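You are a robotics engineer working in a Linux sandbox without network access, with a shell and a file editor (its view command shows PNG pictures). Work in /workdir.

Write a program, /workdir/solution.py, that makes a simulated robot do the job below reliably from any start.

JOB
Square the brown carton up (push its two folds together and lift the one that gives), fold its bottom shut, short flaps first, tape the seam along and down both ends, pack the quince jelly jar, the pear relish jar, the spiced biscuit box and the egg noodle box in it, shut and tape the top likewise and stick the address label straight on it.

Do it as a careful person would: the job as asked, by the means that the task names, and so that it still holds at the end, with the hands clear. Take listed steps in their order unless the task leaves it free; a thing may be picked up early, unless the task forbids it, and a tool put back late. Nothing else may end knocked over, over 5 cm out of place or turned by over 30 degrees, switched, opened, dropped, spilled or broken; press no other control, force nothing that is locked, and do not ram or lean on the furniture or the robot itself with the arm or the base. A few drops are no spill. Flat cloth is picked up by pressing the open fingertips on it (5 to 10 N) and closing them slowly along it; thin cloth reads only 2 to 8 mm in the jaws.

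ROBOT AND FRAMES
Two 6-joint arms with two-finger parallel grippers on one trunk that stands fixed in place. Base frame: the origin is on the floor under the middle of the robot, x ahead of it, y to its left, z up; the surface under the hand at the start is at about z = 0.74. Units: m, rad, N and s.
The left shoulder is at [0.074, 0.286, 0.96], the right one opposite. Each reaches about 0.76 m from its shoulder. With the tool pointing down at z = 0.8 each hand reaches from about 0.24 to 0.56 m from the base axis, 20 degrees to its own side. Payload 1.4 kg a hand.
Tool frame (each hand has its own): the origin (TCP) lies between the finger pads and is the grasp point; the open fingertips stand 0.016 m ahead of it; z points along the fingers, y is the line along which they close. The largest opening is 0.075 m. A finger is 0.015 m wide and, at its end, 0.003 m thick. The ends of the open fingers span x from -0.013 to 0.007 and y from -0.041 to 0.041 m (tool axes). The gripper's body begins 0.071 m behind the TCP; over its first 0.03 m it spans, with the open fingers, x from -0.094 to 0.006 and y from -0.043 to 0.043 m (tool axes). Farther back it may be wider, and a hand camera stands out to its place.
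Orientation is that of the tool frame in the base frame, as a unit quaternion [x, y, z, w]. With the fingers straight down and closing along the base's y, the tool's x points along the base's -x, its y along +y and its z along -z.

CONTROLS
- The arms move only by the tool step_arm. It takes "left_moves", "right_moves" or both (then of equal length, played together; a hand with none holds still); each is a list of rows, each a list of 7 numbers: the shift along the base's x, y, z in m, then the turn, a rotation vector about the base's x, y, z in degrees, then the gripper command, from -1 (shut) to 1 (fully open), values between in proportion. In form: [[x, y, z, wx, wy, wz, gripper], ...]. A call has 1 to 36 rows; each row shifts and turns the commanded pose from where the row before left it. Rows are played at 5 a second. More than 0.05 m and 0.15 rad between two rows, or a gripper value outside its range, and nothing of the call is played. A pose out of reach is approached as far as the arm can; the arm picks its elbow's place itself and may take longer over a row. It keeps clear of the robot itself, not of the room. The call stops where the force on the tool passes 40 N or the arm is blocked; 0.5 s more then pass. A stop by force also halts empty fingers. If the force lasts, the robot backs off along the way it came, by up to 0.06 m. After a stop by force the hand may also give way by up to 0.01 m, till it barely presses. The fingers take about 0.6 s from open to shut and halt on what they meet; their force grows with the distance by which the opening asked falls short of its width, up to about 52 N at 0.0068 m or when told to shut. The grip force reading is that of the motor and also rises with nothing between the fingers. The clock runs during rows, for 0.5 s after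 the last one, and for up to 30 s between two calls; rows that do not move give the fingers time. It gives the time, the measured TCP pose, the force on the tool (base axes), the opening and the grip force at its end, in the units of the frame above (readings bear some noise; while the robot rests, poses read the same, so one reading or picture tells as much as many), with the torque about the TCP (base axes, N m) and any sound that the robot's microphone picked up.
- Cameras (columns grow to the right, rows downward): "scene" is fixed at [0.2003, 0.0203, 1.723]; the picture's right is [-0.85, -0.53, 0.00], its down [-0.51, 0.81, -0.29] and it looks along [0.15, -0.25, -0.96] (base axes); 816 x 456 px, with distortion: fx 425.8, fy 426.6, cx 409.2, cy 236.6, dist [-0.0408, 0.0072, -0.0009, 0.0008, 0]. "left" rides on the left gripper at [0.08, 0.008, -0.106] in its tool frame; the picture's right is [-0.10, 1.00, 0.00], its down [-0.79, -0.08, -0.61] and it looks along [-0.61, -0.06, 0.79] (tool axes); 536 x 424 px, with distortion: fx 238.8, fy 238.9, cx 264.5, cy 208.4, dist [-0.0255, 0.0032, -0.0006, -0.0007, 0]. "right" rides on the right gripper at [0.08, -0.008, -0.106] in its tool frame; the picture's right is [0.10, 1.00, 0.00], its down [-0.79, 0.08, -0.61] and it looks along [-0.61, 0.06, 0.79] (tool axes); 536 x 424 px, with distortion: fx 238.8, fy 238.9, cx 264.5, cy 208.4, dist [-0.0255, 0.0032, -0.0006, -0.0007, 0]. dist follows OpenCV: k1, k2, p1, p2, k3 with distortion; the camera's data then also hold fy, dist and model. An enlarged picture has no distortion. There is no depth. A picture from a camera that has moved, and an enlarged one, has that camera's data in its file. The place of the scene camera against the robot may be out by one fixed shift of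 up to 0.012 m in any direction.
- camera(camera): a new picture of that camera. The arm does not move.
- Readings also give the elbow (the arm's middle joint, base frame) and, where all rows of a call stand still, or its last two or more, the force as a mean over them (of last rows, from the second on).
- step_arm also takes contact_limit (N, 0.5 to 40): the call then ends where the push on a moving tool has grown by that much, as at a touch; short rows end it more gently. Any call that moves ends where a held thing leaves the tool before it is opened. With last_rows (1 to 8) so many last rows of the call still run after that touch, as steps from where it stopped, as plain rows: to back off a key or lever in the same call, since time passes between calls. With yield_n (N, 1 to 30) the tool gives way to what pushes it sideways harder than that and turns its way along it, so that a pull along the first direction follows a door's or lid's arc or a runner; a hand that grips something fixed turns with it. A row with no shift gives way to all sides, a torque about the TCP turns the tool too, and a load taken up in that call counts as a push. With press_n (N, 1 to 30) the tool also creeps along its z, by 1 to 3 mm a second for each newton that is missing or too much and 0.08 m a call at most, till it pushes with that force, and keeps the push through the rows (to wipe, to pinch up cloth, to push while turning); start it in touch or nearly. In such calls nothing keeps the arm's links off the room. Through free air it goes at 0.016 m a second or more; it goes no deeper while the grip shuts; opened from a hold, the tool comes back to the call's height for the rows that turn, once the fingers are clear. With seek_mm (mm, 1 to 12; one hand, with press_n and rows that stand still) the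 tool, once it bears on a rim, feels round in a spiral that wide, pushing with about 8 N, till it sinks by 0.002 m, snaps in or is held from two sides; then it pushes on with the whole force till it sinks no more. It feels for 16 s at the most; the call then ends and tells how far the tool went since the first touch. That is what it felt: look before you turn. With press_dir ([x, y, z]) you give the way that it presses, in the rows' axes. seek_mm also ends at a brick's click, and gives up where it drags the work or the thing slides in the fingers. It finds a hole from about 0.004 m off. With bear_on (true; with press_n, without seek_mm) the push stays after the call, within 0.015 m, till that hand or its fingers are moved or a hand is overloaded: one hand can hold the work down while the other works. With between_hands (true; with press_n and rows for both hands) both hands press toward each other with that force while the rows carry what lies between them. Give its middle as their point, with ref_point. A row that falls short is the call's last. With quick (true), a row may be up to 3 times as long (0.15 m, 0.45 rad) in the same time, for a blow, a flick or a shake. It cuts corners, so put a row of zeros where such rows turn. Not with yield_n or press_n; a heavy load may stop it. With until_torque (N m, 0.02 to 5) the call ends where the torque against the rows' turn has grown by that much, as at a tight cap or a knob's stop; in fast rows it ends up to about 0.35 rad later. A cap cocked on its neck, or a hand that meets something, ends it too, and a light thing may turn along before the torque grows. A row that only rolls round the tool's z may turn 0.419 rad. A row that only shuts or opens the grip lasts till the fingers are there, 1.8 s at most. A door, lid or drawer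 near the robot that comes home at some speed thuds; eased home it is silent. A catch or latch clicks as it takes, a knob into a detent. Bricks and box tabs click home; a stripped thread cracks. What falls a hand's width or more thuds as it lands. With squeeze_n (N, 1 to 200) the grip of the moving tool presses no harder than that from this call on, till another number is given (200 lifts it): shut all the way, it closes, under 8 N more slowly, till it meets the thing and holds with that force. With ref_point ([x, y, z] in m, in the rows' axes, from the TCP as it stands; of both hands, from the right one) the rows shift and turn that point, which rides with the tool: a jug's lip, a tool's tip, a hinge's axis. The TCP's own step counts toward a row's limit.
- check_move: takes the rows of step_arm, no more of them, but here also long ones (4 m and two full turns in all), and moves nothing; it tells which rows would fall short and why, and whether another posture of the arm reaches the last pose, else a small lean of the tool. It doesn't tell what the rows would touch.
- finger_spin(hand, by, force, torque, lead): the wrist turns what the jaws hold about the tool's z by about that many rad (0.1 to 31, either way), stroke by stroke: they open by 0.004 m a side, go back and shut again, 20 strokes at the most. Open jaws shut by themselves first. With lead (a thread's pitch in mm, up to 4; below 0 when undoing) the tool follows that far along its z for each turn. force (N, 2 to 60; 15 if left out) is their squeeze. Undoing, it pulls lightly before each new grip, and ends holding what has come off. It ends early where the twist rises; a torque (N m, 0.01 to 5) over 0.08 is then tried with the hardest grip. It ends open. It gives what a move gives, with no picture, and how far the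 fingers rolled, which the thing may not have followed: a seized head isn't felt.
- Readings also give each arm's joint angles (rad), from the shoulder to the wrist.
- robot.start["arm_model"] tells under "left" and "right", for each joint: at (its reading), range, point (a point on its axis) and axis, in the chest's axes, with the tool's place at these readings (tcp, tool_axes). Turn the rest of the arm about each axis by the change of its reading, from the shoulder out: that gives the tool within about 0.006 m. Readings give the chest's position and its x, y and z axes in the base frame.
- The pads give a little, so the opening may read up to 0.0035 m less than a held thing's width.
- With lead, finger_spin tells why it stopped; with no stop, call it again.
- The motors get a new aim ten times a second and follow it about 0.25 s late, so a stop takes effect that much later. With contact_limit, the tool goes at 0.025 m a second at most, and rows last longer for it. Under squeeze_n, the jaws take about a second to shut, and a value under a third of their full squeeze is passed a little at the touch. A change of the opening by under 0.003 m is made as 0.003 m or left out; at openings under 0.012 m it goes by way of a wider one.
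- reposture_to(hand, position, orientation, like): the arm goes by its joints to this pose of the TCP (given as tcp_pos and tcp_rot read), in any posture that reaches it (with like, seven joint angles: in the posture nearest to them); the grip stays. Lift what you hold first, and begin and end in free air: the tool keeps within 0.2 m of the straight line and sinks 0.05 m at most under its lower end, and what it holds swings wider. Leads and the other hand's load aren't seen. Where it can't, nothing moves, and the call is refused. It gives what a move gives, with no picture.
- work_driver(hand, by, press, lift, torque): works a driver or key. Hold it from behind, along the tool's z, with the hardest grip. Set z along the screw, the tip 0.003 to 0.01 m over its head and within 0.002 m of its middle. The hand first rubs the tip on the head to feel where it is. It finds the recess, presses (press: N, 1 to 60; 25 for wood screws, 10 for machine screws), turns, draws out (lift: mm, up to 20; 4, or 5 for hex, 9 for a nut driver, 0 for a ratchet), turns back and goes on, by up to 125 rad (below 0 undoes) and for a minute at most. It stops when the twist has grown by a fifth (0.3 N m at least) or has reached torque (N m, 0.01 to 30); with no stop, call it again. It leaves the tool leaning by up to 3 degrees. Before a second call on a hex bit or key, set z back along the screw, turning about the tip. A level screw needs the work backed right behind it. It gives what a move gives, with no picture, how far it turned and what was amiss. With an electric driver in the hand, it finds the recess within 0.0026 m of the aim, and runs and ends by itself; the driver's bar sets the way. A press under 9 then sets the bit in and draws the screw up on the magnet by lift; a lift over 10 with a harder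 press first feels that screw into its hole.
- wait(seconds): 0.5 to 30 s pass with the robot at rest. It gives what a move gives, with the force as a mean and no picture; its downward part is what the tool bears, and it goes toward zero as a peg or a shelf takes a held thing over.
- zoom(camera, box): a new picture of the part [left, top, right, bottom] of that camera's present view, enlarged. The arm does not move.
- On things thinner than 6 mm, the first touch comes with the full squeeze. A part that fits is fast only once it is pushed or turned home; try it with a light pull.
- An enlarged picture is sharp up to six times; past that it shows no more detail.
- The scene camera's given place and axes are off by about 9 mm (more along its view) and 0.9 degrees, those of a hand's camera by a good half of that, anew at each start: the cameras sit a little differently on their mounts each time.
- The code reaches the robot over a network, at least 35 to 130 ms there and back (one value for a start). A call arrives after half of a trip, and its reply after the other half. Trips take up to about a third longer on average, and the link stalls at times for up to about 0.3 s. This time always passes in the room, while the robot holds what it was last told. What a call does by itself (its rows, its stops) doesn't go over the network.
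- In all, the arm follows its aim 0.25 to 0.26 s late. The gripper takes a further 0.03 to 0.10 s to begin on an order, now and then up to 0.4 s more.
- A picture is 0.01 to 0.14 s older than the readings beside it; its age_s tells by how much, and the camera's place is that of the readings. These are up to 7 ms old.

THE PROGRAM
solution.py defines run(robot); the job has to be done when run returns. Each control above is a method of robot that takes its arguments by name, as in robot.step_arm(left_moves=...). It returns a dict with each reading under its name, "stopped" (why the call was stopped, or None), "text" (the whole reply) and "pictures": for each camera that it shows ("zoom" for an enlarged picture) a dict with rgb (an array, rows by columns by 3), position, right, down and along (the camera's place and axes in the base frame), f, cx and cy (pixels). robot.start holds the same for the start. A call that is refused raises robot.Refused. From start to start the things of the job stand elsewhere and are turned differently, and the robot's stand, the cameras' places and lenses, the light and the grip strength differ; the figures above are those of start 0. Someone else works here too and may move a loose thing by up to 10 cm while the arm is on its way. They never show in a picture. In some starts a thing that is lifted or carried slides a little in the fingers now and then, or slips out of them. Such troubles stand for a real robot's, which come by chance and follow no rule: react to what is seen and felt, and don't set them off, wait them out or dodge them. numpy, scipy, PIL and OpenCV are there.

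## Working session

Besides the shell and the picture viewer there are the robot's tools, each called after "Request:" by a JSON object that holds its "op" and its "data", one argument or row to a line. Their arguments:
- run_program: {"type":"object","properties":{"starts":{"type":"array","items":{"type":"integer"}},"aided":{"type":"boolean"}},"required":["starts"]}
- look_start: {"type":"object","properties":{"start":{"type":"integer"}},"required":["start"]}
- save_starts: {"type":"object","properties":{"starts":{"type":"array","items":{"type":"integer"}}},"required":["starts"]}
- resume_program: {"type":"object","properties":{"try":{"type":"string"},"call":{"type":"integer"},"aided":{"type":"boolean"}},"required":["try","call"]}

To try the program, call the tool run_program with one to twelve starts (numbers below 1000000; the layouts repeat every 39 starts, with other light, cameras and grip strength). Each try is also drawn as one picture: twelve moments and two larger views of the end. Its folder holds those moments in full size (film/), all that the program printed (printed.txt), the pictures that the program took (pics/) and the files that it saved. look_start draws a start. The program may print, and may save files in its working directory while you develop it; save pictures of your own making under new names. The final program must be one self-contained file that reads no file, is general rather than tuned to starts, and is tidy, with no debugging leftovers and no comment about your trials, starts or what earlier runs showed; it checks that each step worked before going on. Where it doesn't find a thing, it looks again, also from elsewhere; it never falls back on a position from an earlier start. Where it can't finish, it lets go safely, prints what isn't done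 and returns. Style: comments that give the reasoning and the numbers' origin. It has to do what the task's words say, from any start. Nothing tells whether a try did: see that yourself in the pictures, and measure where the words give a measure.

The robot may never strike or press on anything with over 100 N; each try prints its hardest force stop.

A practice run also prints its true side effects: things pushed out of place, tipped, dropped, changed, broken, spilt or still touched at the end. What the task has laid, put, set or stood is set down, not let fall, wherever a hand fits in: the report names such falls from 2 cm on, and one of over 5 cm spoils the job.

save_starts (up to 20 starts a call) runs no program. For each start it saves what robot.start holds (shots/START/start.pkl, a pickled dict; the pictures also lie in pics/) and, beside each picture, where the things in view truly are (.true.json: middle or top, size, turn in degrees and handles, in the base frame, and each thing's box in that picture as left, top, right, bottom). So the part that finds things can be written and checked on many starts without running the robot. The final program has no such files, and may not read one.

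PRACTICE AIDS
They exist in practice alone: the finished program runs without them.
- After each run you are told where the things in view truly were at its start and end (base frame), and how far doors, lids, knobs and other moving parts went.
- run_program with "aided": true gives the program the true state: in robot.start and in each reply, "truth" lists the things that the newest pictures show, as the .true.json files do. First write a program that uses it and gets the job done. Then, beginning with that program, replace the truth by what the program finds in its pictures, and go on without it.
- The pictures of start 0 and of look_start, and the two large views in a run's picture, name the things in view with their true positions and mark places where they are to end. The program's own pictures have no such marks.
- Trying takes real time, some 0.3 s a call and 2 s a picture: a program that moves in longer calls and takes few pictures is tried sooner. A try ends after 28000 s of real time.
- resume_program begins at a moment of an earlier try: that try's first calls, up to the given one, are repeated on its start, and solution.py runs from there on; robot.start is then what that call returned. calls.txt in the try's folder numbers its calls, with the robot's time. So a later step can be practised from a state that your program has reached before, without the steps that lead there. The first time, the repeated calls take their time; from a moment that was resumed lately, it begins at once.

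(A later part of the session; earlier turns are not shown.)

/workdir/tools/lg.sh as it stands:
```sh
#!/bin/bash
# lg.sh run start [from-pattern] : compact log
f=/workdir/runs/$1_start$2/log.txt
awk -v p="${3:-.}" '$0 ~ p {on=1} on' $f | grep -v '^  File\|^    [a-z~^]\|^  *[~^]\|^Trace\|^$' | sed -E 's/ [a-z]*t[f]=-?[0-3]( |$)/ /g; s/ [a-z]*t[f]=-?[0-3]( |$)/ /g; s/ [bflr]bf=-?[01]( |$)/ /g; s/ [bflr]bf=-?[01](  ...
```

View /workdir/view/m.png

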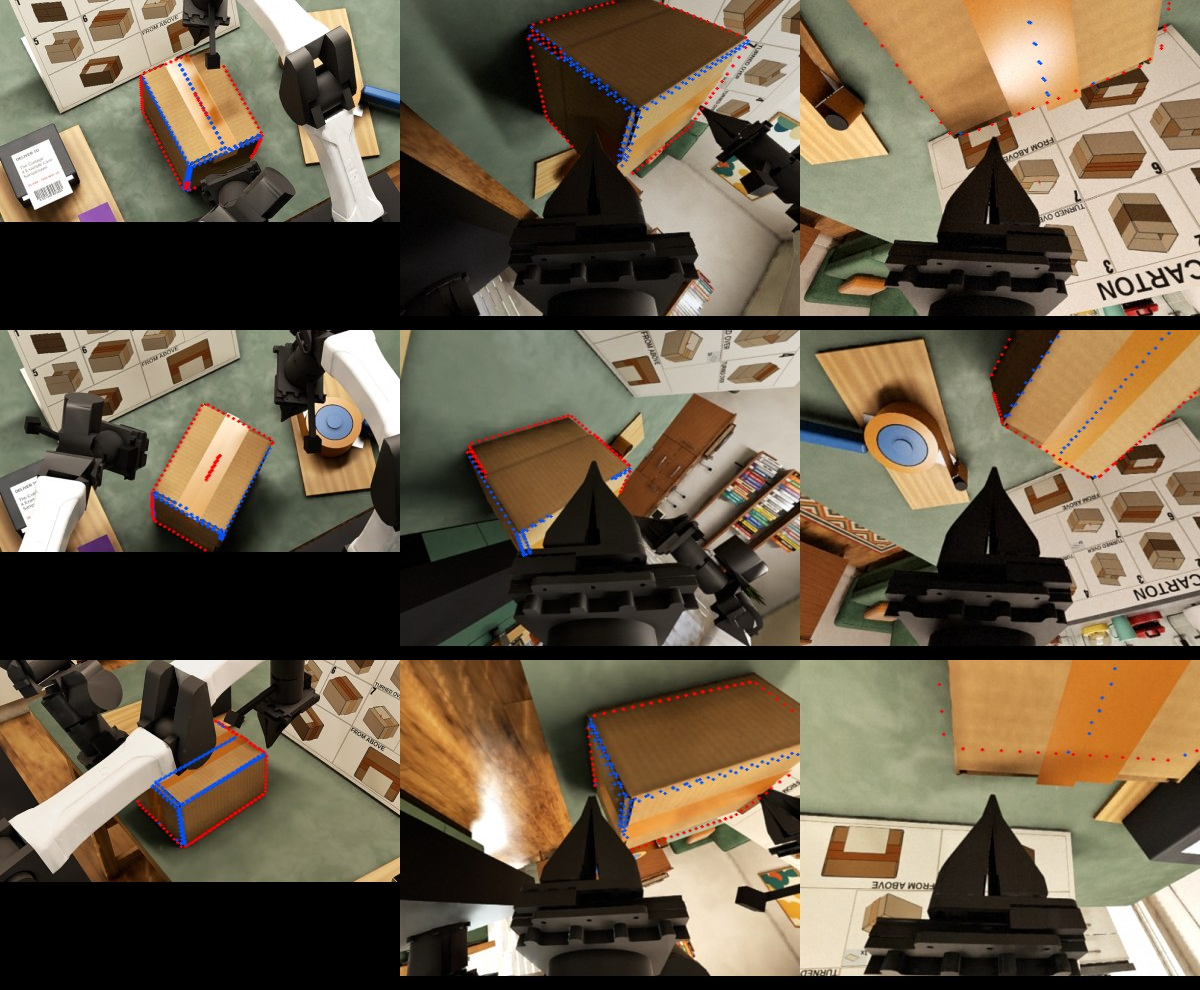

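```bash
cd /workdir; W=235 tools/lg.sh 054 41 'ck start_folds' | grep -v "choose\|TROUBLE" | sed -E 's/ tilt=90//; s/ <[a-z_]*:[0-9]*>$//' | head -24; echo; W=235 tools/lg.sh 054 54 'ck start_folds' | grep -v "choose\|TROUBLE" | sed -E 's/ tilt=90//' | head -4
```

```text
[160 291s] == ck start_folds
[165 302s] SEE q=0.53 n=3 0s d=[0. -1.] p=[0.425 -0.237 0.91 ] yaw=-91.9 skew=1.8 folds=[27, 26, -1, 2] | C=[0.367, -0.237, 0.859] yaw=-92 fbf=-2 lbf=26 lw=88 rbf=26
[167 307s] NOTE shorts l: F=[0.2 -1.1 -3.3] err=[3. 0. 4.] w=0.0000 r: F=[1. 2.6 -5. ] err=[-1. -12. 3.] w=0.0741 C=[0.368, -0.239, 0.859] yaw=-91 fbf=-2 lbf=88 lw=89 rbf=89
[174 312s] SEE q=0.60 n=3 0s d=[3. 13.] p=[0.428 -0.224 0.91 ] yaw=-91.3 skew=0.7 folds=[87, 84, -1, 2] | C=[0.37, -0.225, 0.859] yaw=-91 lbf=89 lw=89 rbf=96
[174 312s] OFF [0.0116 0.022 -0.0035]
[175 312s] NOTE trouble l: F=[-0.2 1. 0.2] err=[2. -3. -2.] w=0.0000 r: F=[-0.3 -0.1 -4.2] err=[1. 1. 0.] w=0.0745 C=[0.37, -0.225, 0.859] yaw=-91 lbf=89 lw=89 rbf=96
[182 326s] SEE q=0.54 n=2 1s d=[-3. 17.] p=[0.425 -0.207 0.91 ] yaw=-91.2 skew=1.3 folds=[89, 87, 43, 39] | C=[0.367, -0.209, 0.859] yaw=-92 lbf=51 rbf=54
[185 332s] SEE q=0.44 n=2 3s d=[-1. 3.] p=[0.424 -0.204 0.91 ] yaw=-91.0 skew=3.8 folds=[86, 89, 28, 43] | C=[0.367, -0.209, 0.859] yaw=-92 lbf=51 lw=88 rbf=54
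[189 338s] FIND the biscuit box q=0.65 [0.481 0.066 79.977] moved [-2. 2. -0.]
[191 338s] FIND the noodle box q=0.58 [0.463 -0.042 78.295] moved [-3. 0. -2.]
[193 338s] FIND a jar q=0.59 [0.383 -0.017 0. ] moved [-0. 3. 0.]
[195 338s] FIND a jar q=0.59 [0.397 0.076 0. ] moved [-1. 3. 0.]
[197 344s] == ck fold_shut
[199 344s] FIND the tape gun q=0.58 [0.531 -0.63 -3.79 ] moved [-1. -1. -0.]
[202 348s] FIND the tape gun q=0.44 [0.532 -0.631 -5.252] moved [2. -1. -1.]
[210 357s] NOTE grip l: F=[0.5 -0.2 -1.2] err=[-2. 0. 2.] w=0.0146 r: F=[-0.5 0.6 1.7] err=[1. -0. -4.] w=0.0218 C=[0.367, -0.209, 0.859] yaw=-92 rbf=54
[220 370s] NOTE down l: F=[0.5 -0.1 -1.6] err=[-2. 0. 3.] w=0.0146 r: F=[0.1 -0.3 -1.2] err=[1. -2. 1.] w=0.0218 C=[0.367, -0.209, 0.859] yaw=-92 rbf=54
[225 382s] FIND the tape gun q=0.60 [0.437 -0.65 23.463] moved [-2. -4. -2.]
[236 394s] NOTE grip l: F=[0.6 -0.1 -1.9] err=[-2. 0. 3.] w=0.0146 r: F=[0.4 -0.2 -0.7] err=[-0. 0. 1.] w=0.0218 C=[0.367, -0.209, 0.859] yaw=-92 rbf=54
[245 409s] NOTE held l: F=[-0.2 1.7 -2.4] err=[-14. 15. -42.] w=0.0394 r: F=[0.1 -0. -1.7] err=[2. -0. 6.] w=0.0218 C=[0.369, -0.18, 0.876] yaw=-92 lbf=132 lw=88 rbf=54
[247 409s] SEE q=0.33 n=2 9s d=[27. 68.] p=[0.451 -0.136 0.91 ] yaw=-90.4 skew=3.8 folds=[90, 90, 90, 92] | C=[0.369, -0.18, 0.876] yaw=-92 lbf=132 lw=88 rbf=54
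[252 428s] HELD q=0.59 n=2 slid=[3.1 -1.1 -0.4] +-[0.7 1.3 0.8] w=0.0218 F=[0.3 -0.3 -5.6]
[254 428s] SEE q=0.39 n=2 2s d=[-35. -44.] p=[0.416 -0.18 0.91 ] yaw=-99.0 skew=3.8 folds=[90, 90, 90, 90] | C=[0.36, -0.169, 0.859] yaw=-99 bbf=-2 lbf=130 ltf=6 lw=90 rbf=54
[259 438s] ROLL [0.04 0.012 60. 0. -8. ] [0.098 -0.032 -0.008] [-2.4 1.7 -4.6]

[164 313s] == ck start_folds
[169 325s] SEE q=0.47 n=3 1s d=[1. 1.] p=[0.416 -0.3 0.91 ] yaw=-88.1 skew=0.9 folds=[25, 25, 0, 1] | C=[0.358, -0.294, 0.859] yaw=-88 lbf=25 lw=88 rbf=26 <carton_moved:1498>
[171 330s] NOTE shorts l: F=[-0.6 -0. -2.7] err=[5. -1. 10.] w=0.0000 r: F=[2.3 2.6 -7.8] err=[2. -14. 10.] w=0.0745 C=[0.361, -0.304, 0.859] yaw=-86 lbf=80 lw=93 rbf=81
[178 335s] SEE q=0.55 n=3 0s d=[-1. 11.] p=[0.415 -0.29 0.91 ] yaw=-86.0 skew=-2.8 folds=[87, 96, 0, 1] | C=[0.359, -0.288, 0.859] yaw=-86 lbf=87 lw=92 rbf=97 <press_shorts:1879>
```

```bash
cd /workdir; for s in 54 64 67 57 40; do echo "-- $s"; grep -B2 -A1 "NOTE shorts" runs/054_start$s/log.txt | grep "NOTE shorts\|SEE" | sed -E 's/ tilt=90//; s/ <[a-z_]*:[0-9]*>$//; s/SEE q=[0-9.]* n=. [0-9]*s//; s/p=\[[^]]*\]//; s/\|.*yaw=[-0-9]*/|/; s/C=.*yaw=[-0-9]*//; s/ [fb][bt]f=[-0-9]*//g; s/w=0.0[0-9]*//g; s/ [br]w=[0-9]*//g; s/  +/ /g; s/\[ /[/g; s/^\[[0-9]* [0-9]*s\]//; s/yaw=[-0-9.]*//; s/, -?[0-9]*, -?[0-9]*\]/]/' | paste - - - | cut -c1-250 | head -6; done
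```

```text
-- 54
 d=[1. 1.]  skew=0.9 folds=[25, 25] | lbf=25 ltf=1 lw=88 rbf=26 rtf=-0	 NOTE shorts l: F=[-0.6 -0. -2.7] err=[5. -1. 10.] r: F=[2.3 2.6 -7.8] err=[2. -14. 10.] lbf=80 ltf=1 lw=93 rbf=81	 d=[-1. 11.]  skew=-2.8 folds=[87, 96] | lbf=87 lw=92 rbf=97 rtf
 d=[-3. -2.]  skew=-0.5 folds=[47, 45] | lbf=49 ltf=1 lw=91 rbf=56 rtf=-0	 NOTE shorts l: F=[-0.5 0.3 -2.6] err=[3. -0. 6.] r: F=[0.5 2.2 -4.3] err=[4. -10. 3.] lbf=85 ltf=1 lw=93 rbf=90	 d=[1. 12.]  skew=-2.5 folds=[86, 95] | lbf=86 lw=92 rbf=96 rtf
 d=[1. 1.]  skew=0.2 folds=[50, 46] | lbf=51 ltf=1 lw=90 rbf=56	 NOTE shorts l: F=[-0.8 0.7 -2.3] err=[3. -1. 5.] r: F=[0.3 2.2 -3.8] err=[2. -10. 3.] lbf=88 ltf=1 lw=91 rbf=90	 d=[-3. 11.]  skew=-1.6 folds=[89, 96] | lbf=89 lw=91 rbf=96 rtf=-0
 d=[1. 1.]  skew=3.2 folds=[52, 41] | lbf=52 ltf=1 lw=87 rbf=56 rtf=-0	 NOTE shorts l: F=[-0.5 0.4 -2.5] err=[1. 1. 4.] r: F=[0.4 2.7 -3.5] err=[-0. -13. 0.] lbf=90 ltf=2 lw=88 rbf=92	 d=[-2. 4.]  skew=3.5 folds=[89, 97] | lbf=92 lw=87 rbf=97 rtf=-0
 d=[-6. -1.]  skew=0.6 folds=[53, 46] | lbf=54 ltf=3 lw=87 rbf=57	 NOTE shorts l: F=[-0.5 0.3 -2.1] err=[3. 1. 1.] r: F=[1.2 2.5 -4.9] err=[-2. -12. 2.] lbf=92 ltf=3 lw=87 rbf=91	 d=[-1. 2.]  skew=2.4 folds=[94, 95] | lbf=95 lw=87 rbf=97 rtf=-0
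 d=[-0. -0.]  skew=5.6 folds=[53, 47] | lbf=54 ltf=2 lw=87 rbf=57 rtf=-0	 NOTE shorts l: F=[-0.4 0.8 -1.3] err=[-1. 2. -2.] r: F=[0.3 0.5 -2.6] err=[-2. -1. -1.] lbf=96 ltf=2 lw=87 rbf=95	 d=[1. -2.]  skew=3.3 folds=[96, 81] | lbf=97 lw=87 rbf=96
-- 64
 d=[-1. 1.]  skew=2.8 folds=[28, 25] | lbf=26 ltf=0 lw=87 rbf=26 rtf=-0	 NOTE shorts l: F=[0.2 -1.8 -3.9] err=[4. 0. 7.] r: F=[1.3 3. -6.3] err=[-1. -15. 7.] lbf=80 ltf=0 lw=89 rbf=82	 d=[0. 16.]  skew=1.6 folds=[83, 84] | lbf=82 lw=89 rbf=96 rtf=-0
 d=[0. 0.]  skew=2.6 folds=[51, 54] | lbf=48 ltf=0 lw=87 rbf=54	 NOTE shorts l: F=[0.1 -1.2 -3.2] err=[2. 2. -2.] r: F=[-0.2 1.2 -2.5] err=[-1. -5. -0.] lbf=94 ltf=0 lw=88 rbf=92	 d=[-0. 4.]  skew=2.5 folds=[95, 94] | lbf=95 lw=88 rbf=95
 d=[-1. 1.]  skew=-3.6 folds=[27, 26] | lbf=90 ltf=26 lw=87 rbf=90 rtf=25	 NOTE shorts l: F=[-0.1 -1.4 -3. ] err=[5. 2. 1.] r: F=[1.2 0.7 -5.2] err=[0. -2. 5.] ltf=88 lw=87 rbf=90 rtf=88	 d=[-0. -1.]  skew=-3.3 folds=[94, 92] | ltf=93 lw=87 rtf=93
-- 67
 d=[-0. -0.]  skew=1.7 folds=[27, 26] | lbf=26 ltf=-0 lw=88 rbf=26 rtf=-0	 NOTE shorts l: F=[-0. -0.9 -3.3] err=[3. 1. 0.] r: F=[0.8 1.3 -4.7] err=[-1. -4. 4.] lbf=91 ltf=-0 lw=90 rbf=89	 d=[1. -1.]  skew=-0.1 folds=[94, 94] | lbf=95 lw=90 rbf=94 rtf
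 d=[1. 1.]  skew=-1.5 folds=[26, 24] | lbf=90 ltf=26 lw=88 rbf=90 rtf=26	 NOTE shorts l: F=[-0. -1.2 -3.7] err=[2. 3. -3.] r: F=[0.8 1. -4.3] err=[-1. -3. 2.] lbf=90 ltf=90 lw=88 rbf=90 rtf=92	 d=[-1. -2.]  skew=-2.2 folds=[92, 94] | ltf=94 lw=88 rtf
-- 57
 d=[1. -1.]  skew=3.1 folds=[24, 24] | lbf=26 ltf=0 lw=87 rbf=26 rtf=-0	 NOTE shorts l: F=[-0.1 -0.2 -2.5] err=[2. 0. 1.] r: F=[0.9 0.7 -4.5] err=[-1. -3. 5.] lbf=87 ltf=0 lw=88 rbf=87	 d=[-1. -1.]  skew=2.3 folds=[95, 84] | lbf=94 lw=88 rbf=93
-- 40
 d=[0. -0.]  skew=3.3 folds=[25, 25] | lbf=26 ltf=0 lw=87 rbf=26 rtf=-0	 NOTE shorts l: F=[-0.3 0.2 -2.2] err=[0. 0. 2.] r: F=[0.8 1. -4.4] err=[-1. -2. 3.] lbf=92 ltf=0 lw=89 rbf=91	 d=[1. -1.]  skew=1.1 folds=[92, 99] | lbf=95 lw=89 rbf=95
 d=[1. 0.]  skew=-1.3 folds=[26, 26] | lbf=90 ltf=26 lw=89 rbf=90 rtf=26	 NOTE shorts l: F=[-0.4 0. -1.9] err=[3. 1. 4.] r: F=[1.1 2.8 -6. ] err=[-1. -13. 4.] ltf=87 lw=89 rbf=90 rtf=87	 d=[-1. 10.]  skew=-0.4 folds=[90, 95] | lbf=90 ltf=96 lw=89 rtf
 d=[2. -0.]  skew=-1.3 folds=[52, 55] | ltf=55 lw=89 rbf=90 rtf=52	 NOTE shorts l: F=[-0.3 -0.5 -1.4] err=[3. 2. 0.] r: F=[0.2 2.4 -3.6] err=[-1. -13. -0.] ltf=92 lw=89 rbf=90 rtf=92	 d=[-3. 9.]  skew=-0.2 folds=[92, 97] | lbf=90 ltf=97 lw=89 rtf=93
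 d=[1. -0.]  skew=-1.3 folds=[52, 57] | ltf=57 lw=89 rbf=90 rtf=52	 NOTE shorts l: F=[-0.8 1. -0.7] err=[0. 2. -2.] r: F=[0.3 1.2 -3.4] err=[-1. -5. -0.] ltf=93 lw=89 rbf=90 rtf=94	 d=[-1. -0.]  skew=-0.6 folds=[94, 93] | ltf=95 lw=89 rtf=96
```

```bash
cd /workdir; ls; wc -l src/*.py; cat mk.sh; cat src/a_math.py src/b_rig.py
```

```text
__pycache__
exp
mk.sh
pics
runs
shots
solution.py
src
start0
tools
view
   176 src/a_math.py
   274 src/b_rig.py
   187 src/c_calib.py
   179 src/d_space.py
   164 src/dev0.py
    58 src/dev1.py
   213 src/e_sight.py
   188 src/f_things.py
   281 src/g_shop.py
   140 src/h_square.py
   326 src/i_flaps.py
   342 src/j_tape.py
   146 src/k_pack.py
   162 src/l_label.py
    96 src/m_job.py
   174 src/z_dev.py
  3106 total
#!/bin/bash
# mk.sh exp/file.py : library + dev harness + experiment -> solution.py
cd /workdir; cat src/[a-y]_*.py src/z_dev.py "$@" > solution.py; python3 -m py_compile solution.py && echo built
import copy
import functools
import itertools
import math

import cv2
import numpy as np
from scipy.optimize import least_squares
from scipy.spatial.transform import Rotation

X, Y, Z = np.eye(3)
TABLE = 0.74
BOARD = TABLE + 0.008  # top of the two wooden boards


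class Trouble(Exception):
    """Something has not worked; the text says what."""


class Stopped(Trouble):
    """The robot has broken off a move."""


# ---------------------------------------------------------------- geometry

def vec(*values):
    return np.array(values, float)


def norm(v):
    return float(np.linalg.norm(v))


def unit(v):
    return np.asarray(v, float) / np.linalg.norm(v)


def cross(a, b):
    return np.array([a[1] * b[2] - a[2] * b[1], a[2] * b[0] - a[0] * b[2], a[0] * b[1] - a[1] * b[0]])


def turn(rotvec):
    return cv2.Rodrigues(np.asarray(rotvec, float))[0]


def rot(axis, degrees):
    return turn(unit(axis) * math.radians(degrees))


def rotvec(R):
    return Rotation.from_matrix(R).as_rotvec()


def cos(degrees):
    return math.cos(math.radians(degrees))


def sin(degrees):
    return math.sin(math.radians(degrees))


def heading(v):
    return math.degrees(math.atan2(v[1], v[0]))


def wrap(degrees, period=360):
    return (degrees + period / 2) % period - period / 2


def axes(z, x=None, y=None):
    """Right-handed axes with this z, and x or y as near as can be to the given one."""
    z = unit(z)
    if x is None:
        x = cross(y, z)
    x = unit(x - z * np.dot(x, z))
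    return np.column_stack([x, cross(z, x), z])


class Pose:
    """A frame: origin p and axes R. pose @ pose chains frames, pose @ points places points."""

    def __init__(self, p=(0, 0, 0), R=np.eye(3)):
        self.p, self.R = np.array(p, float), np.array(R, float)

    def __matmul__(self, other):
        if isinstance(other, Pose):
            return Pose(self.p + self.R @ other.p, self.R @ other.R)
        return self.p + np.asarray(other, float) @ self.R.T

    def __add__(self, shift):
        return Pose(self.p + shift, self.R)

    def __sub__(self, shift):
        return Pose(self.p - shift, self.R)

    def inv(self):
        return Pose(-self.p @ self.R, self.R.T)

    def toward(self, other, share):
        return Pose(self.p + share * (other.p - self.p), turn(share * rotvec(other.R @ self.R.T)) @ self.R)

    def turned(self, R, about):
        return Pose(about + R @ (self.p - about), R @ self.R)


# ---------------------------------------------------------------- arm model
# Lengths and joint ranges are those of robot.start["arm_model"], whose third joint is fixed
# and left out here. side is +1 for the right arm and -1 for the left, its mirror image.

RANGE = np.array([[-2.583, 3.019], [-1.536, 2.059], [0.035, 3.054],
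                  [-1.536, 1.536], [0.035, 3.107], [-2.059, 2.059]])
UPPER_ARM, FOREARM, WRIST = vec(0, 0, 0.264), vec(-0.06, 0, 0.245), vec(0, 0, 0.074)
HAND = vec(0.044, 0, 0.1664)  # from the fifth joint to the TCP, tool axes
TIP = vec(-0.003, 0, 0.016)  # middle of the fingers' ends, tool axes


def chain(side, q):
    """A point on each joint's axis, the axes, and the tool's pose."""
    R = turn(side * q[0] * Z)
    at = vec(0.06, -0.3 * side, 0.96)
    points, spins = [at], [side * Z]
    at = at + 0.02 * R[:, 0]
    for angle, link in zip(q[1:4], (UPPER_ARM, FOREARM, WRIST)):
        points.append(at)
        spins.append(R[:, 1])
        R = R @ turn(angle * Y)
        at = at + R @ link
    spins.append(side * R[:, 0])
    R = R @ turn(side * (q[4] - math.pi / 2) * X)
    spins.append(side * R[:, 2])
    R = R @ turn(side * q[5] * Z)
    return np.array(points + [at, at]), np.array(spins), Pose(at + R @ HAND, R)


def forward(side, q):
    return chain(side, q)[2]


def inverse(side, pose):
    """The joint angles of a tool pose (elbow up), or None beyond the arm's length."""
    w = pose.p - pose.R @ HAND - vec(0.06, -0.3 * side, 0.96)
    azimuth = math.atan2(w[1], w[0])
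    R = turn(-azimuth * Z) @ pose.R
    pitch = math.atan2(R[0, 2], R[2, 2])
    out = math.hypot(w[0], w[1]) - 0.02 - WRIST[2] * math.sin(pitch)
    up = w[2] - WRIST[2] * math.cos(pitch)
    a, b = UPPER_ARM[2], math.hypot(FOREARM[0], FOREARM[2])
    bend = (out * out + up * up - a * a - b * b) / (2 * a * b)
    if abs(bend) > 1:
        return None
    bend = math.acos(bend)
    q2 = math.atan2(out, up) - math.atan2(b * math.sin(bend), a + b * math.cos(bend))
    q3 = bend + math.atan2(-FOREARM[0], FOREARM[2])
    level = vec(math.cos(pitch), 0, -math.sin(pitch))
    return vec(side * azimuth, q2, q3, wrap(pitch - q2 - q3, 2 * math.pi),
               math.acos(min(1, max(-1, side * R[1, 2]))),
               side * math.atan2(cross(level, R[:, 0]) @ R[:, 2], level @ R[:, 0]))


def joint_torques(side, q, loads):
    """Torques at the joints of forces given as (point in tool axes, force in base axes)."""
    points, spins, tool = chain(side, q)
    torques = np.zeros(6)
    for at, force in loads:
        torques += (spins * np.cross(tool @ at - points, force)).sum(1)
    return torques


def own_weight(side, q):
    """Torques of the arm's weight, from rough link masses (kg) at the links' middles."""
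    points, spins, tool = chain(side, q)
    middles = [*(points[1:4] + points[2:5]) / 2, points[4], tool @ vec(-0.035, 0, -0.09)]
    torques = np.zeros(6)
    for last, (mass, at) in enumerate(zip((1.4, 1.0, 0.46, 0.35, 0.65), middles), 2):
        torques[:last] += (spins * np.cross(at - points, -9.81 * mass * Z)).sum(1)[:last]
    return torques


# ---------------------------------------------------------------- driving the arms
# Each joint is a spring between its aim and its reading, with dry friction. These figures
# follow from how far the readings trail the aims under known loads. Leading the aim by
# torque / stiffness makes a hand rest where it is wanted and push with a chosen force.

STIFFNESS = vec(80, 80, 80, 10, 10, 10)  # N m / rad
FRICTION = vec(0.35, 0.75, 0.55, 0.06, 0.065, 0.047)  # N m
FLEX = np.radians([0.05, 0.05, 0.08, 0.45, 0.45, 0.45])  # rad / N m, beyond what the motors read
PLAY = math.radians(0.26)  # slack of the first joint; weight takes up that of the others
WIDEST = 0.075


class Arm:
    """One arm. Poses and joint angles are true ones unless their name says read or aim."""

    def __init__(self, name):
        self.name, self.side = name, 1 if name == "right" else -1
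        self.offset = np.zeros(6)  # true minus read joint angles, found by calibrate()
        self.mount = None  # the hand camera in tool axes
        self.carry(None)
        self.lead, self.trim, self.slack = np.zeros(6), np.zeros(6), 0.0
        self.aim = self.goal = self.grip = None
        self.source = self.girth = None  # where its load was picked up, and how wide it read
        self.pinch = None  # the flap that it holds, and the tool's pose in that flap's frame

    def carry(self, thing, hold=None):
        """Note what the hand holds, and that thing's frame in tool axes."""
        self.load, self.hold = thing, hold
        self.carried = [(hold @ thing.middle, -thing.weight * Z)] if thing else []
        self.held = placed(hold, thing.balls) if thing else np.zeros((0, 4))

    def take_reading(self, reply):
        self.read = np.delete(np.array(reply[self.name + "_joint angles"], float), 2)
        self.read_pose = Pose(reply[self.name + "_tcp_pos"],
                              Rotation.from_quat(reply[self.name + "_tcp_rot"]).as_matrix())
        self.width = reply[self.name + "_gripper_width"]

    def sag(self, q):
        weight = own_weight(self.side, q) + joint_torques(self.side, q, self.carried)
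        return FLEX * weight + vec(self.slack, 0, 0, 0, 0, 0)

    @property
    def q(self):
        return self.read + self.offset + self.sag(self.read) - FLEX * self.strain()

    @property
    def pose(self):
        return forward(self.side, self.q)

    @property
    def tip(self):
        return self.pose @ TIP

    @property
    def target(self):
        return forward(self.side, self.goal)

    def forget_aim(self):
        """After a stop the robot aims at where it stood, from where a load has since sunk."""
        self.aim = forward(self.side, self.read - joint_torques(self.side, self.read, self.carried) / STIFFNESS)
        self.lead, self.trim, self.push = np.zeros(6), np.zeros(6), np.zeros(6)
        self.goal, self.force, self.adrift = self.q, None, True
        self.grip = 0 if self.load or self.width < 0.006 else self.width

    def room(self, q):
        """How far (rad) the nearest joint is from its end."""
        if q is None:
            return -9.0
        return min((q - self.offset - RANGE[:, 0]).min(), (RANGE[:, 1] - q + self.offset).min())

    def solve(self, pose):
        q = inverse(self.side, pose)
        if self.room(q) < -0.03:
            raise Trouble(f"the {self.name} hand cannot reach {np.round(pose.p, 2)}")
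        return q

    def line(self, *poses, step=0.025, rows=1):
        """Joint angles, one set a row, along straight lines through the poses."""
        path, start = [], self.target
        for end in poses:
            count = math.ceil(max(rows, norm(end.p - start.p) / step, norm(rotvec(end.R @ start.R.T)) / (4 * step)))
            path += [self.solve(start.toward(end, k / count)) for k in range(1, count + 1)]
            start = end
        return path

    def aim_for(self, q, push):
        """The aim that brings the joints to q while they exert the torques push."""
        moved = q - self.goal
        self.lead = np.clip(self.lead + 8 * moved, -FRICTION / STIFFNESS, FRICTION / STIFFNESS)
        self.slack = float(np.clip(self.slack - moved[0], -PLAY, PLAY))
        self.trim *= np.exp(-np.abs(moved) / 0.15)  # what held in one posture fades in the next
        self.goal, self.push = q, push
        torques = push - joint_torques(self.side, q, self.carried)
        aim = q - self.offset - self.sag(q) + torques / STIFFNESS + FLEX * push + self.lead + self.trim
        aim = np.clip(aim, RANGE[:, 0] + 0.004, RANGE[:, 1] - 0.004)
        aim[2] = max(aim[2], 0.27)  # short of the stretched elbow, where two postures meet
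        return forward(self.side, aim)

    def correct(self):
        """A joint that fell short gets more of a lead; one that overshot is led back."""
        error = self.goal - self.q
        error[np.abs(error) < 0.0006] = 0
        self.trim = np.clip(self.trim + error * (error * self.lead > 0), -0.04, 0.04)
        self.lead = np.where(error == 0, self.lead, np.sign(error) * FRICTION / STIFFNESS)

    def strain(self):
        """Torques that the joints exert on what the hand touches, from how far they trail."""
        aimed = inverse(self.side, self.aim)
        trail = np.zeros(6) if aimed is None else aimed - self.read - self.lead - self.trim
        return trail * STIFFNESS + joint_torques(self.side, self.read, self.carried)

    def felt(self, at=TIP):
        """The force that the hand exerts at a point given in tool axes."""
        points, spins, tool = chain(self.side, self.q)
        levers = np.cross(spins, tool @ at - points)
        return np.linalg.lstsq(levers / FRICTION[:, None], self.strain() / FRICTION, rcond=None)[0]


class Rig:
    """The robot: plays paths of true joint angles and takes pictures with true camera poses."""

    def __init__(self, robot):
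        self.robot = robot
        self.left, self.right = self.arms = Arm("left"), Arm("right")
        for arm in self.arms:
            arm.take_reading(robot.start)
            arm.forget_aim()
            arm.adrift = False
            arm.mount = arm.read_pose.inv() @ View(robot.start["pictures"][arm.name]).pose
        self.lenses = {name: View(robot.start["pictures"][name]) for name in ("scene", "left", "right")}
        self.scene_error = Pose()
        self.heard = ""  # the sounds of the last path

    def play(self, paths, forces=None, grips=None, **options):
        """Play {arm: path} together.

        forces maps an arm to the (point in tool axes, force) that it exerts at the path's end,
        or to a list of these, one a row. grips maps an arm to its opening (m) at the end."""
        count = max(map(len, paths.values()))
        tracks = {}
        for arm, path in paths.items():
            force, push0, grip0 = (forces or {}).get(arm), arm.push, arm.grip
            arm.grip = (grips or {}).get(arm, grip0)
            tracks[arm] = [(arm.aim, grip0)]
            for k in range(count):
                q, share = path[min(k, len(path) - 1)], (k + 1) / count
                if isinstance(force, list):
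                    push = joint_torques(arm.side, q, [force[min(k, len(force) - 1)]])
                else:
                    push = (1 - share) * push0 + share * joint_torques(arm.side, q, [force] if force else [])
                tracks[arm].append((arm.aim_for(q, push), grip0 + share * (arm.grip - grip0)))
            arm.aim, arm.force = tracks[arm][-1][0], force[-1] if isinstance(force, list) else force
        rows, self.heard = {arm: [] for arm in paths}, ""
        for k in range(count):
            steps = {arm: (t[k + 1][0].p - t[k][0].p, rotvec(t[k + 1][0].R @ t[k][0].R.T))
                     for arm, t in tracks.items()}
            # A row may be 0.05 m and 0.15 rad long at the most.
            parts = max(1 + int(max(norm(shift) / 0.048, norm(spin) / 0.145)) for shift, spin in steps.values())
            for arm, (shift, spin) in steps.items():
                grip = min(1.0, max(-1.0, 2 * tracks[arm][k + 1][1] / WIDEST - 1))
                rows[arm] += [[*(shift / parts).tolist(), *np.degrees(spin / parts).tolist(), float(grip)]] * parts
        for first in range(0, len(next(iter(rows.values()))), 36):
            moves = {arm.name + "_moves": r[first:first + 36] for arm, r in rows.items()}
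            reply = self.robot.step_arm(**moves, **options)
            self.heard += str(reply.get("heard") or "")
            for arm in self.arms:
                arm.take_reading(reply)
            if reply["stopped"] or "out of reach" in reply["text"]:
                for arm in self.arms if reply["stopped"] else paths:
                    arm.forget_aim()
                raise Stopped(reply["stopped"] or "a pose was out of reach")

    def take_aim(self, arm):
        """Rows are steps from the robot's aim, which a stop leaves only roughly known. A move by the joints sets it anew."""
        try:
            reply = self.robot.reposture_to(hand=arm.name, position=arm.aim.p.tolist(), like=np.insert(arm.read, 2, 0).tolist(),
                                            orientation=Rotation.from_matrix(arm.aim.R).as_quat().tolist())
        except self.robot.Refused:
            return
        for each in self.arms:
            each.take_reading(reply)
        arm.adrift = False
        log('   AIM', arm.name, (arm.strain() / FRICTION).round(1), reply['text'][:100].replace('\n', ' '))

    def move(self, arm, *poses, force=None, grip=None, step=0.025, rows=1, **options):
        """Straight lines of one hand; force is exerted at the fingertips."""
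        self.play({arm: arm.line(*poses, step=step, rows=rows)}, None if force is None else {arm: (TIP, force)},
                  None if grip is None else {arm: grip}, **options)

    def settle(self, *arms, within=0.0012):
        """Work off what friction or a springy load has left between the goal and the hand."""
        for _ in range(3):
            off = [arm for arm in arms if norm(arm.pose.p - arm.target.p) > within]
            if not off:
                return
            for arm in off:
                arm.correct()
            self.play({arm: [arm.goal] * 2 for arm in off}, {arm: arm.force for arm in off})

    def aimed(self, view, arm):
        """The view with its camera's true pose and with the arms that may hide things in it."""
        view.pose = arm.pose @ arm.mount if arm else self.scene_error @ view.pose
        view.postures = [(each, each.q - each.offset, each.width) for each in self.arms]
        return view

    def preview(self, arm=None):
        """A camera as it stands now, to tell what a picture would take in."""
        return self.aimed(copy.copy(self.lenses[arm.name if arm else "scene"]), arm)

    def look(self, arm=None, box=None):
        """A picture by a hand's camera or, with no arm, the scene's; enlarged if box is given."""
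        name = arm.name if arm else "scene"
        if box is None:
            reply = self.robot.camera(camera=name)
        else:
            reply, name = self.robot.zoom(camera=name, box=[int(round(b)) for b in box]), "zoom"
        return self.aimed(View(reply["pictures"][name], arm), arm)


def joint_line(side, start, end, step=0.035):
    """Joint angles, one set a row, on the straight way in joint space; eased at both ends."""
    probes = [forward(side, start + (end - start) * k / 8) for k in range(9)]
    length = sum(max(norm(a.p - b.p), norm(rotvec(a.R @ b.R.T)) / 3.6) for a, b in zip(probes, probes[1:]))
    count = math.ceil(length / step) + 2
    speeds = np.minimum(1, np.minimum(np.arange(count) + 1, count - np.arange(count)) / 2.5)
    return [start + (end - start) * share for share in np.cumsum(speeds) / speeds.sum()]


# ---------------------------------------------------------------- pictures

class View:
    """A picture with its camera's pose (x right, y down, z along) and lens."""

    def __init__(self, picture, arm=None):
        self.rgb, self.arm = np.ascontiguousarray(picture["rgb"]), arm
        U, _, W = np.linalg.svd(np.column_stack([picture["right"], picture["down"], picture["along"]]))
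        self.pose = Pose(picture["position"], U @ W)
        self.f = picture["f"]
        self.K = np.array([[self.f, 0, picture["cx"]], [0, picture.get("fy", self.f), picture["cy"]], [0, 0, 1]])
        self.dist = np.array(picture.get("dist", np.zeros(5)), float)
        self.size = self.rgb.shape[1::-1]
        self.postures = []
        if arm:
            self.q = arm.q - arm.offset

    def blockers(self):
        """Balls round the arms, grown to close the gaps between them."""
        balls = np.vstack([part for arm, q, width in self.postures for part in arm_balls(arm, q + arm.offset, width)])
        balls[:, 3] += 0.006
        return balls[np.linalg.norm(balls[:, :3] - self.pose.p, axis=1) > balls[:, 3] + 0.012]

    def project(self, points):
        """Pixels of base-frame points; far outside the picture for points that it cannot show."""
        c = (np.asarray(points, float) - self.pose.p) @ self.pose.R
        x, y = c[..., 0] / np.maximum(c[..., 2], 1e-3), c[..., 1] / np.maximum(c[..., 2], 1e-3)
        k1, k2, p1, p2, k3 = self.dist
        r2 = np.minimum(x * x + y * y, 3.0)  # the lens model holds within the field of view only
        radial = 1 + r2 * (k1 + r2 * (k2 + r2 * k3))
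        xc, yc = np.clip(x, -2, 2), np.clip(y, -2, 2)
        u = x * radial + 2 * p1 * xc * yc + p2 * (r2 + 2 * xc * xc)
        v = y * radial + 2 * p2 * xc * yc + p1 * (r2 + 2 * yc * yc)
        return np.stack([self.K[0, 0] * u + self.K[0, 2], self.K[1, 1] * v + self.K[1, 2]], -1)

    def sight(self, pixels):
        """Lines of sight through pixels in the camera's axes, with z = 1."""
        flat = cv2.undistortPoints(np.asarray(pixels, float).reshape(-1, 1, 2), self.K, self.dist).reshape(-1, 2)
        return np.column_stack([flat, np.ones(len(flat))])

    def on_level(self, pixels, z):
        rays = self.sight(pixels) @ self.pose.R.T
        return self.pose.p + rays * ((z - self.pose.p[2]) / rays[:, 2])[:, None]
```

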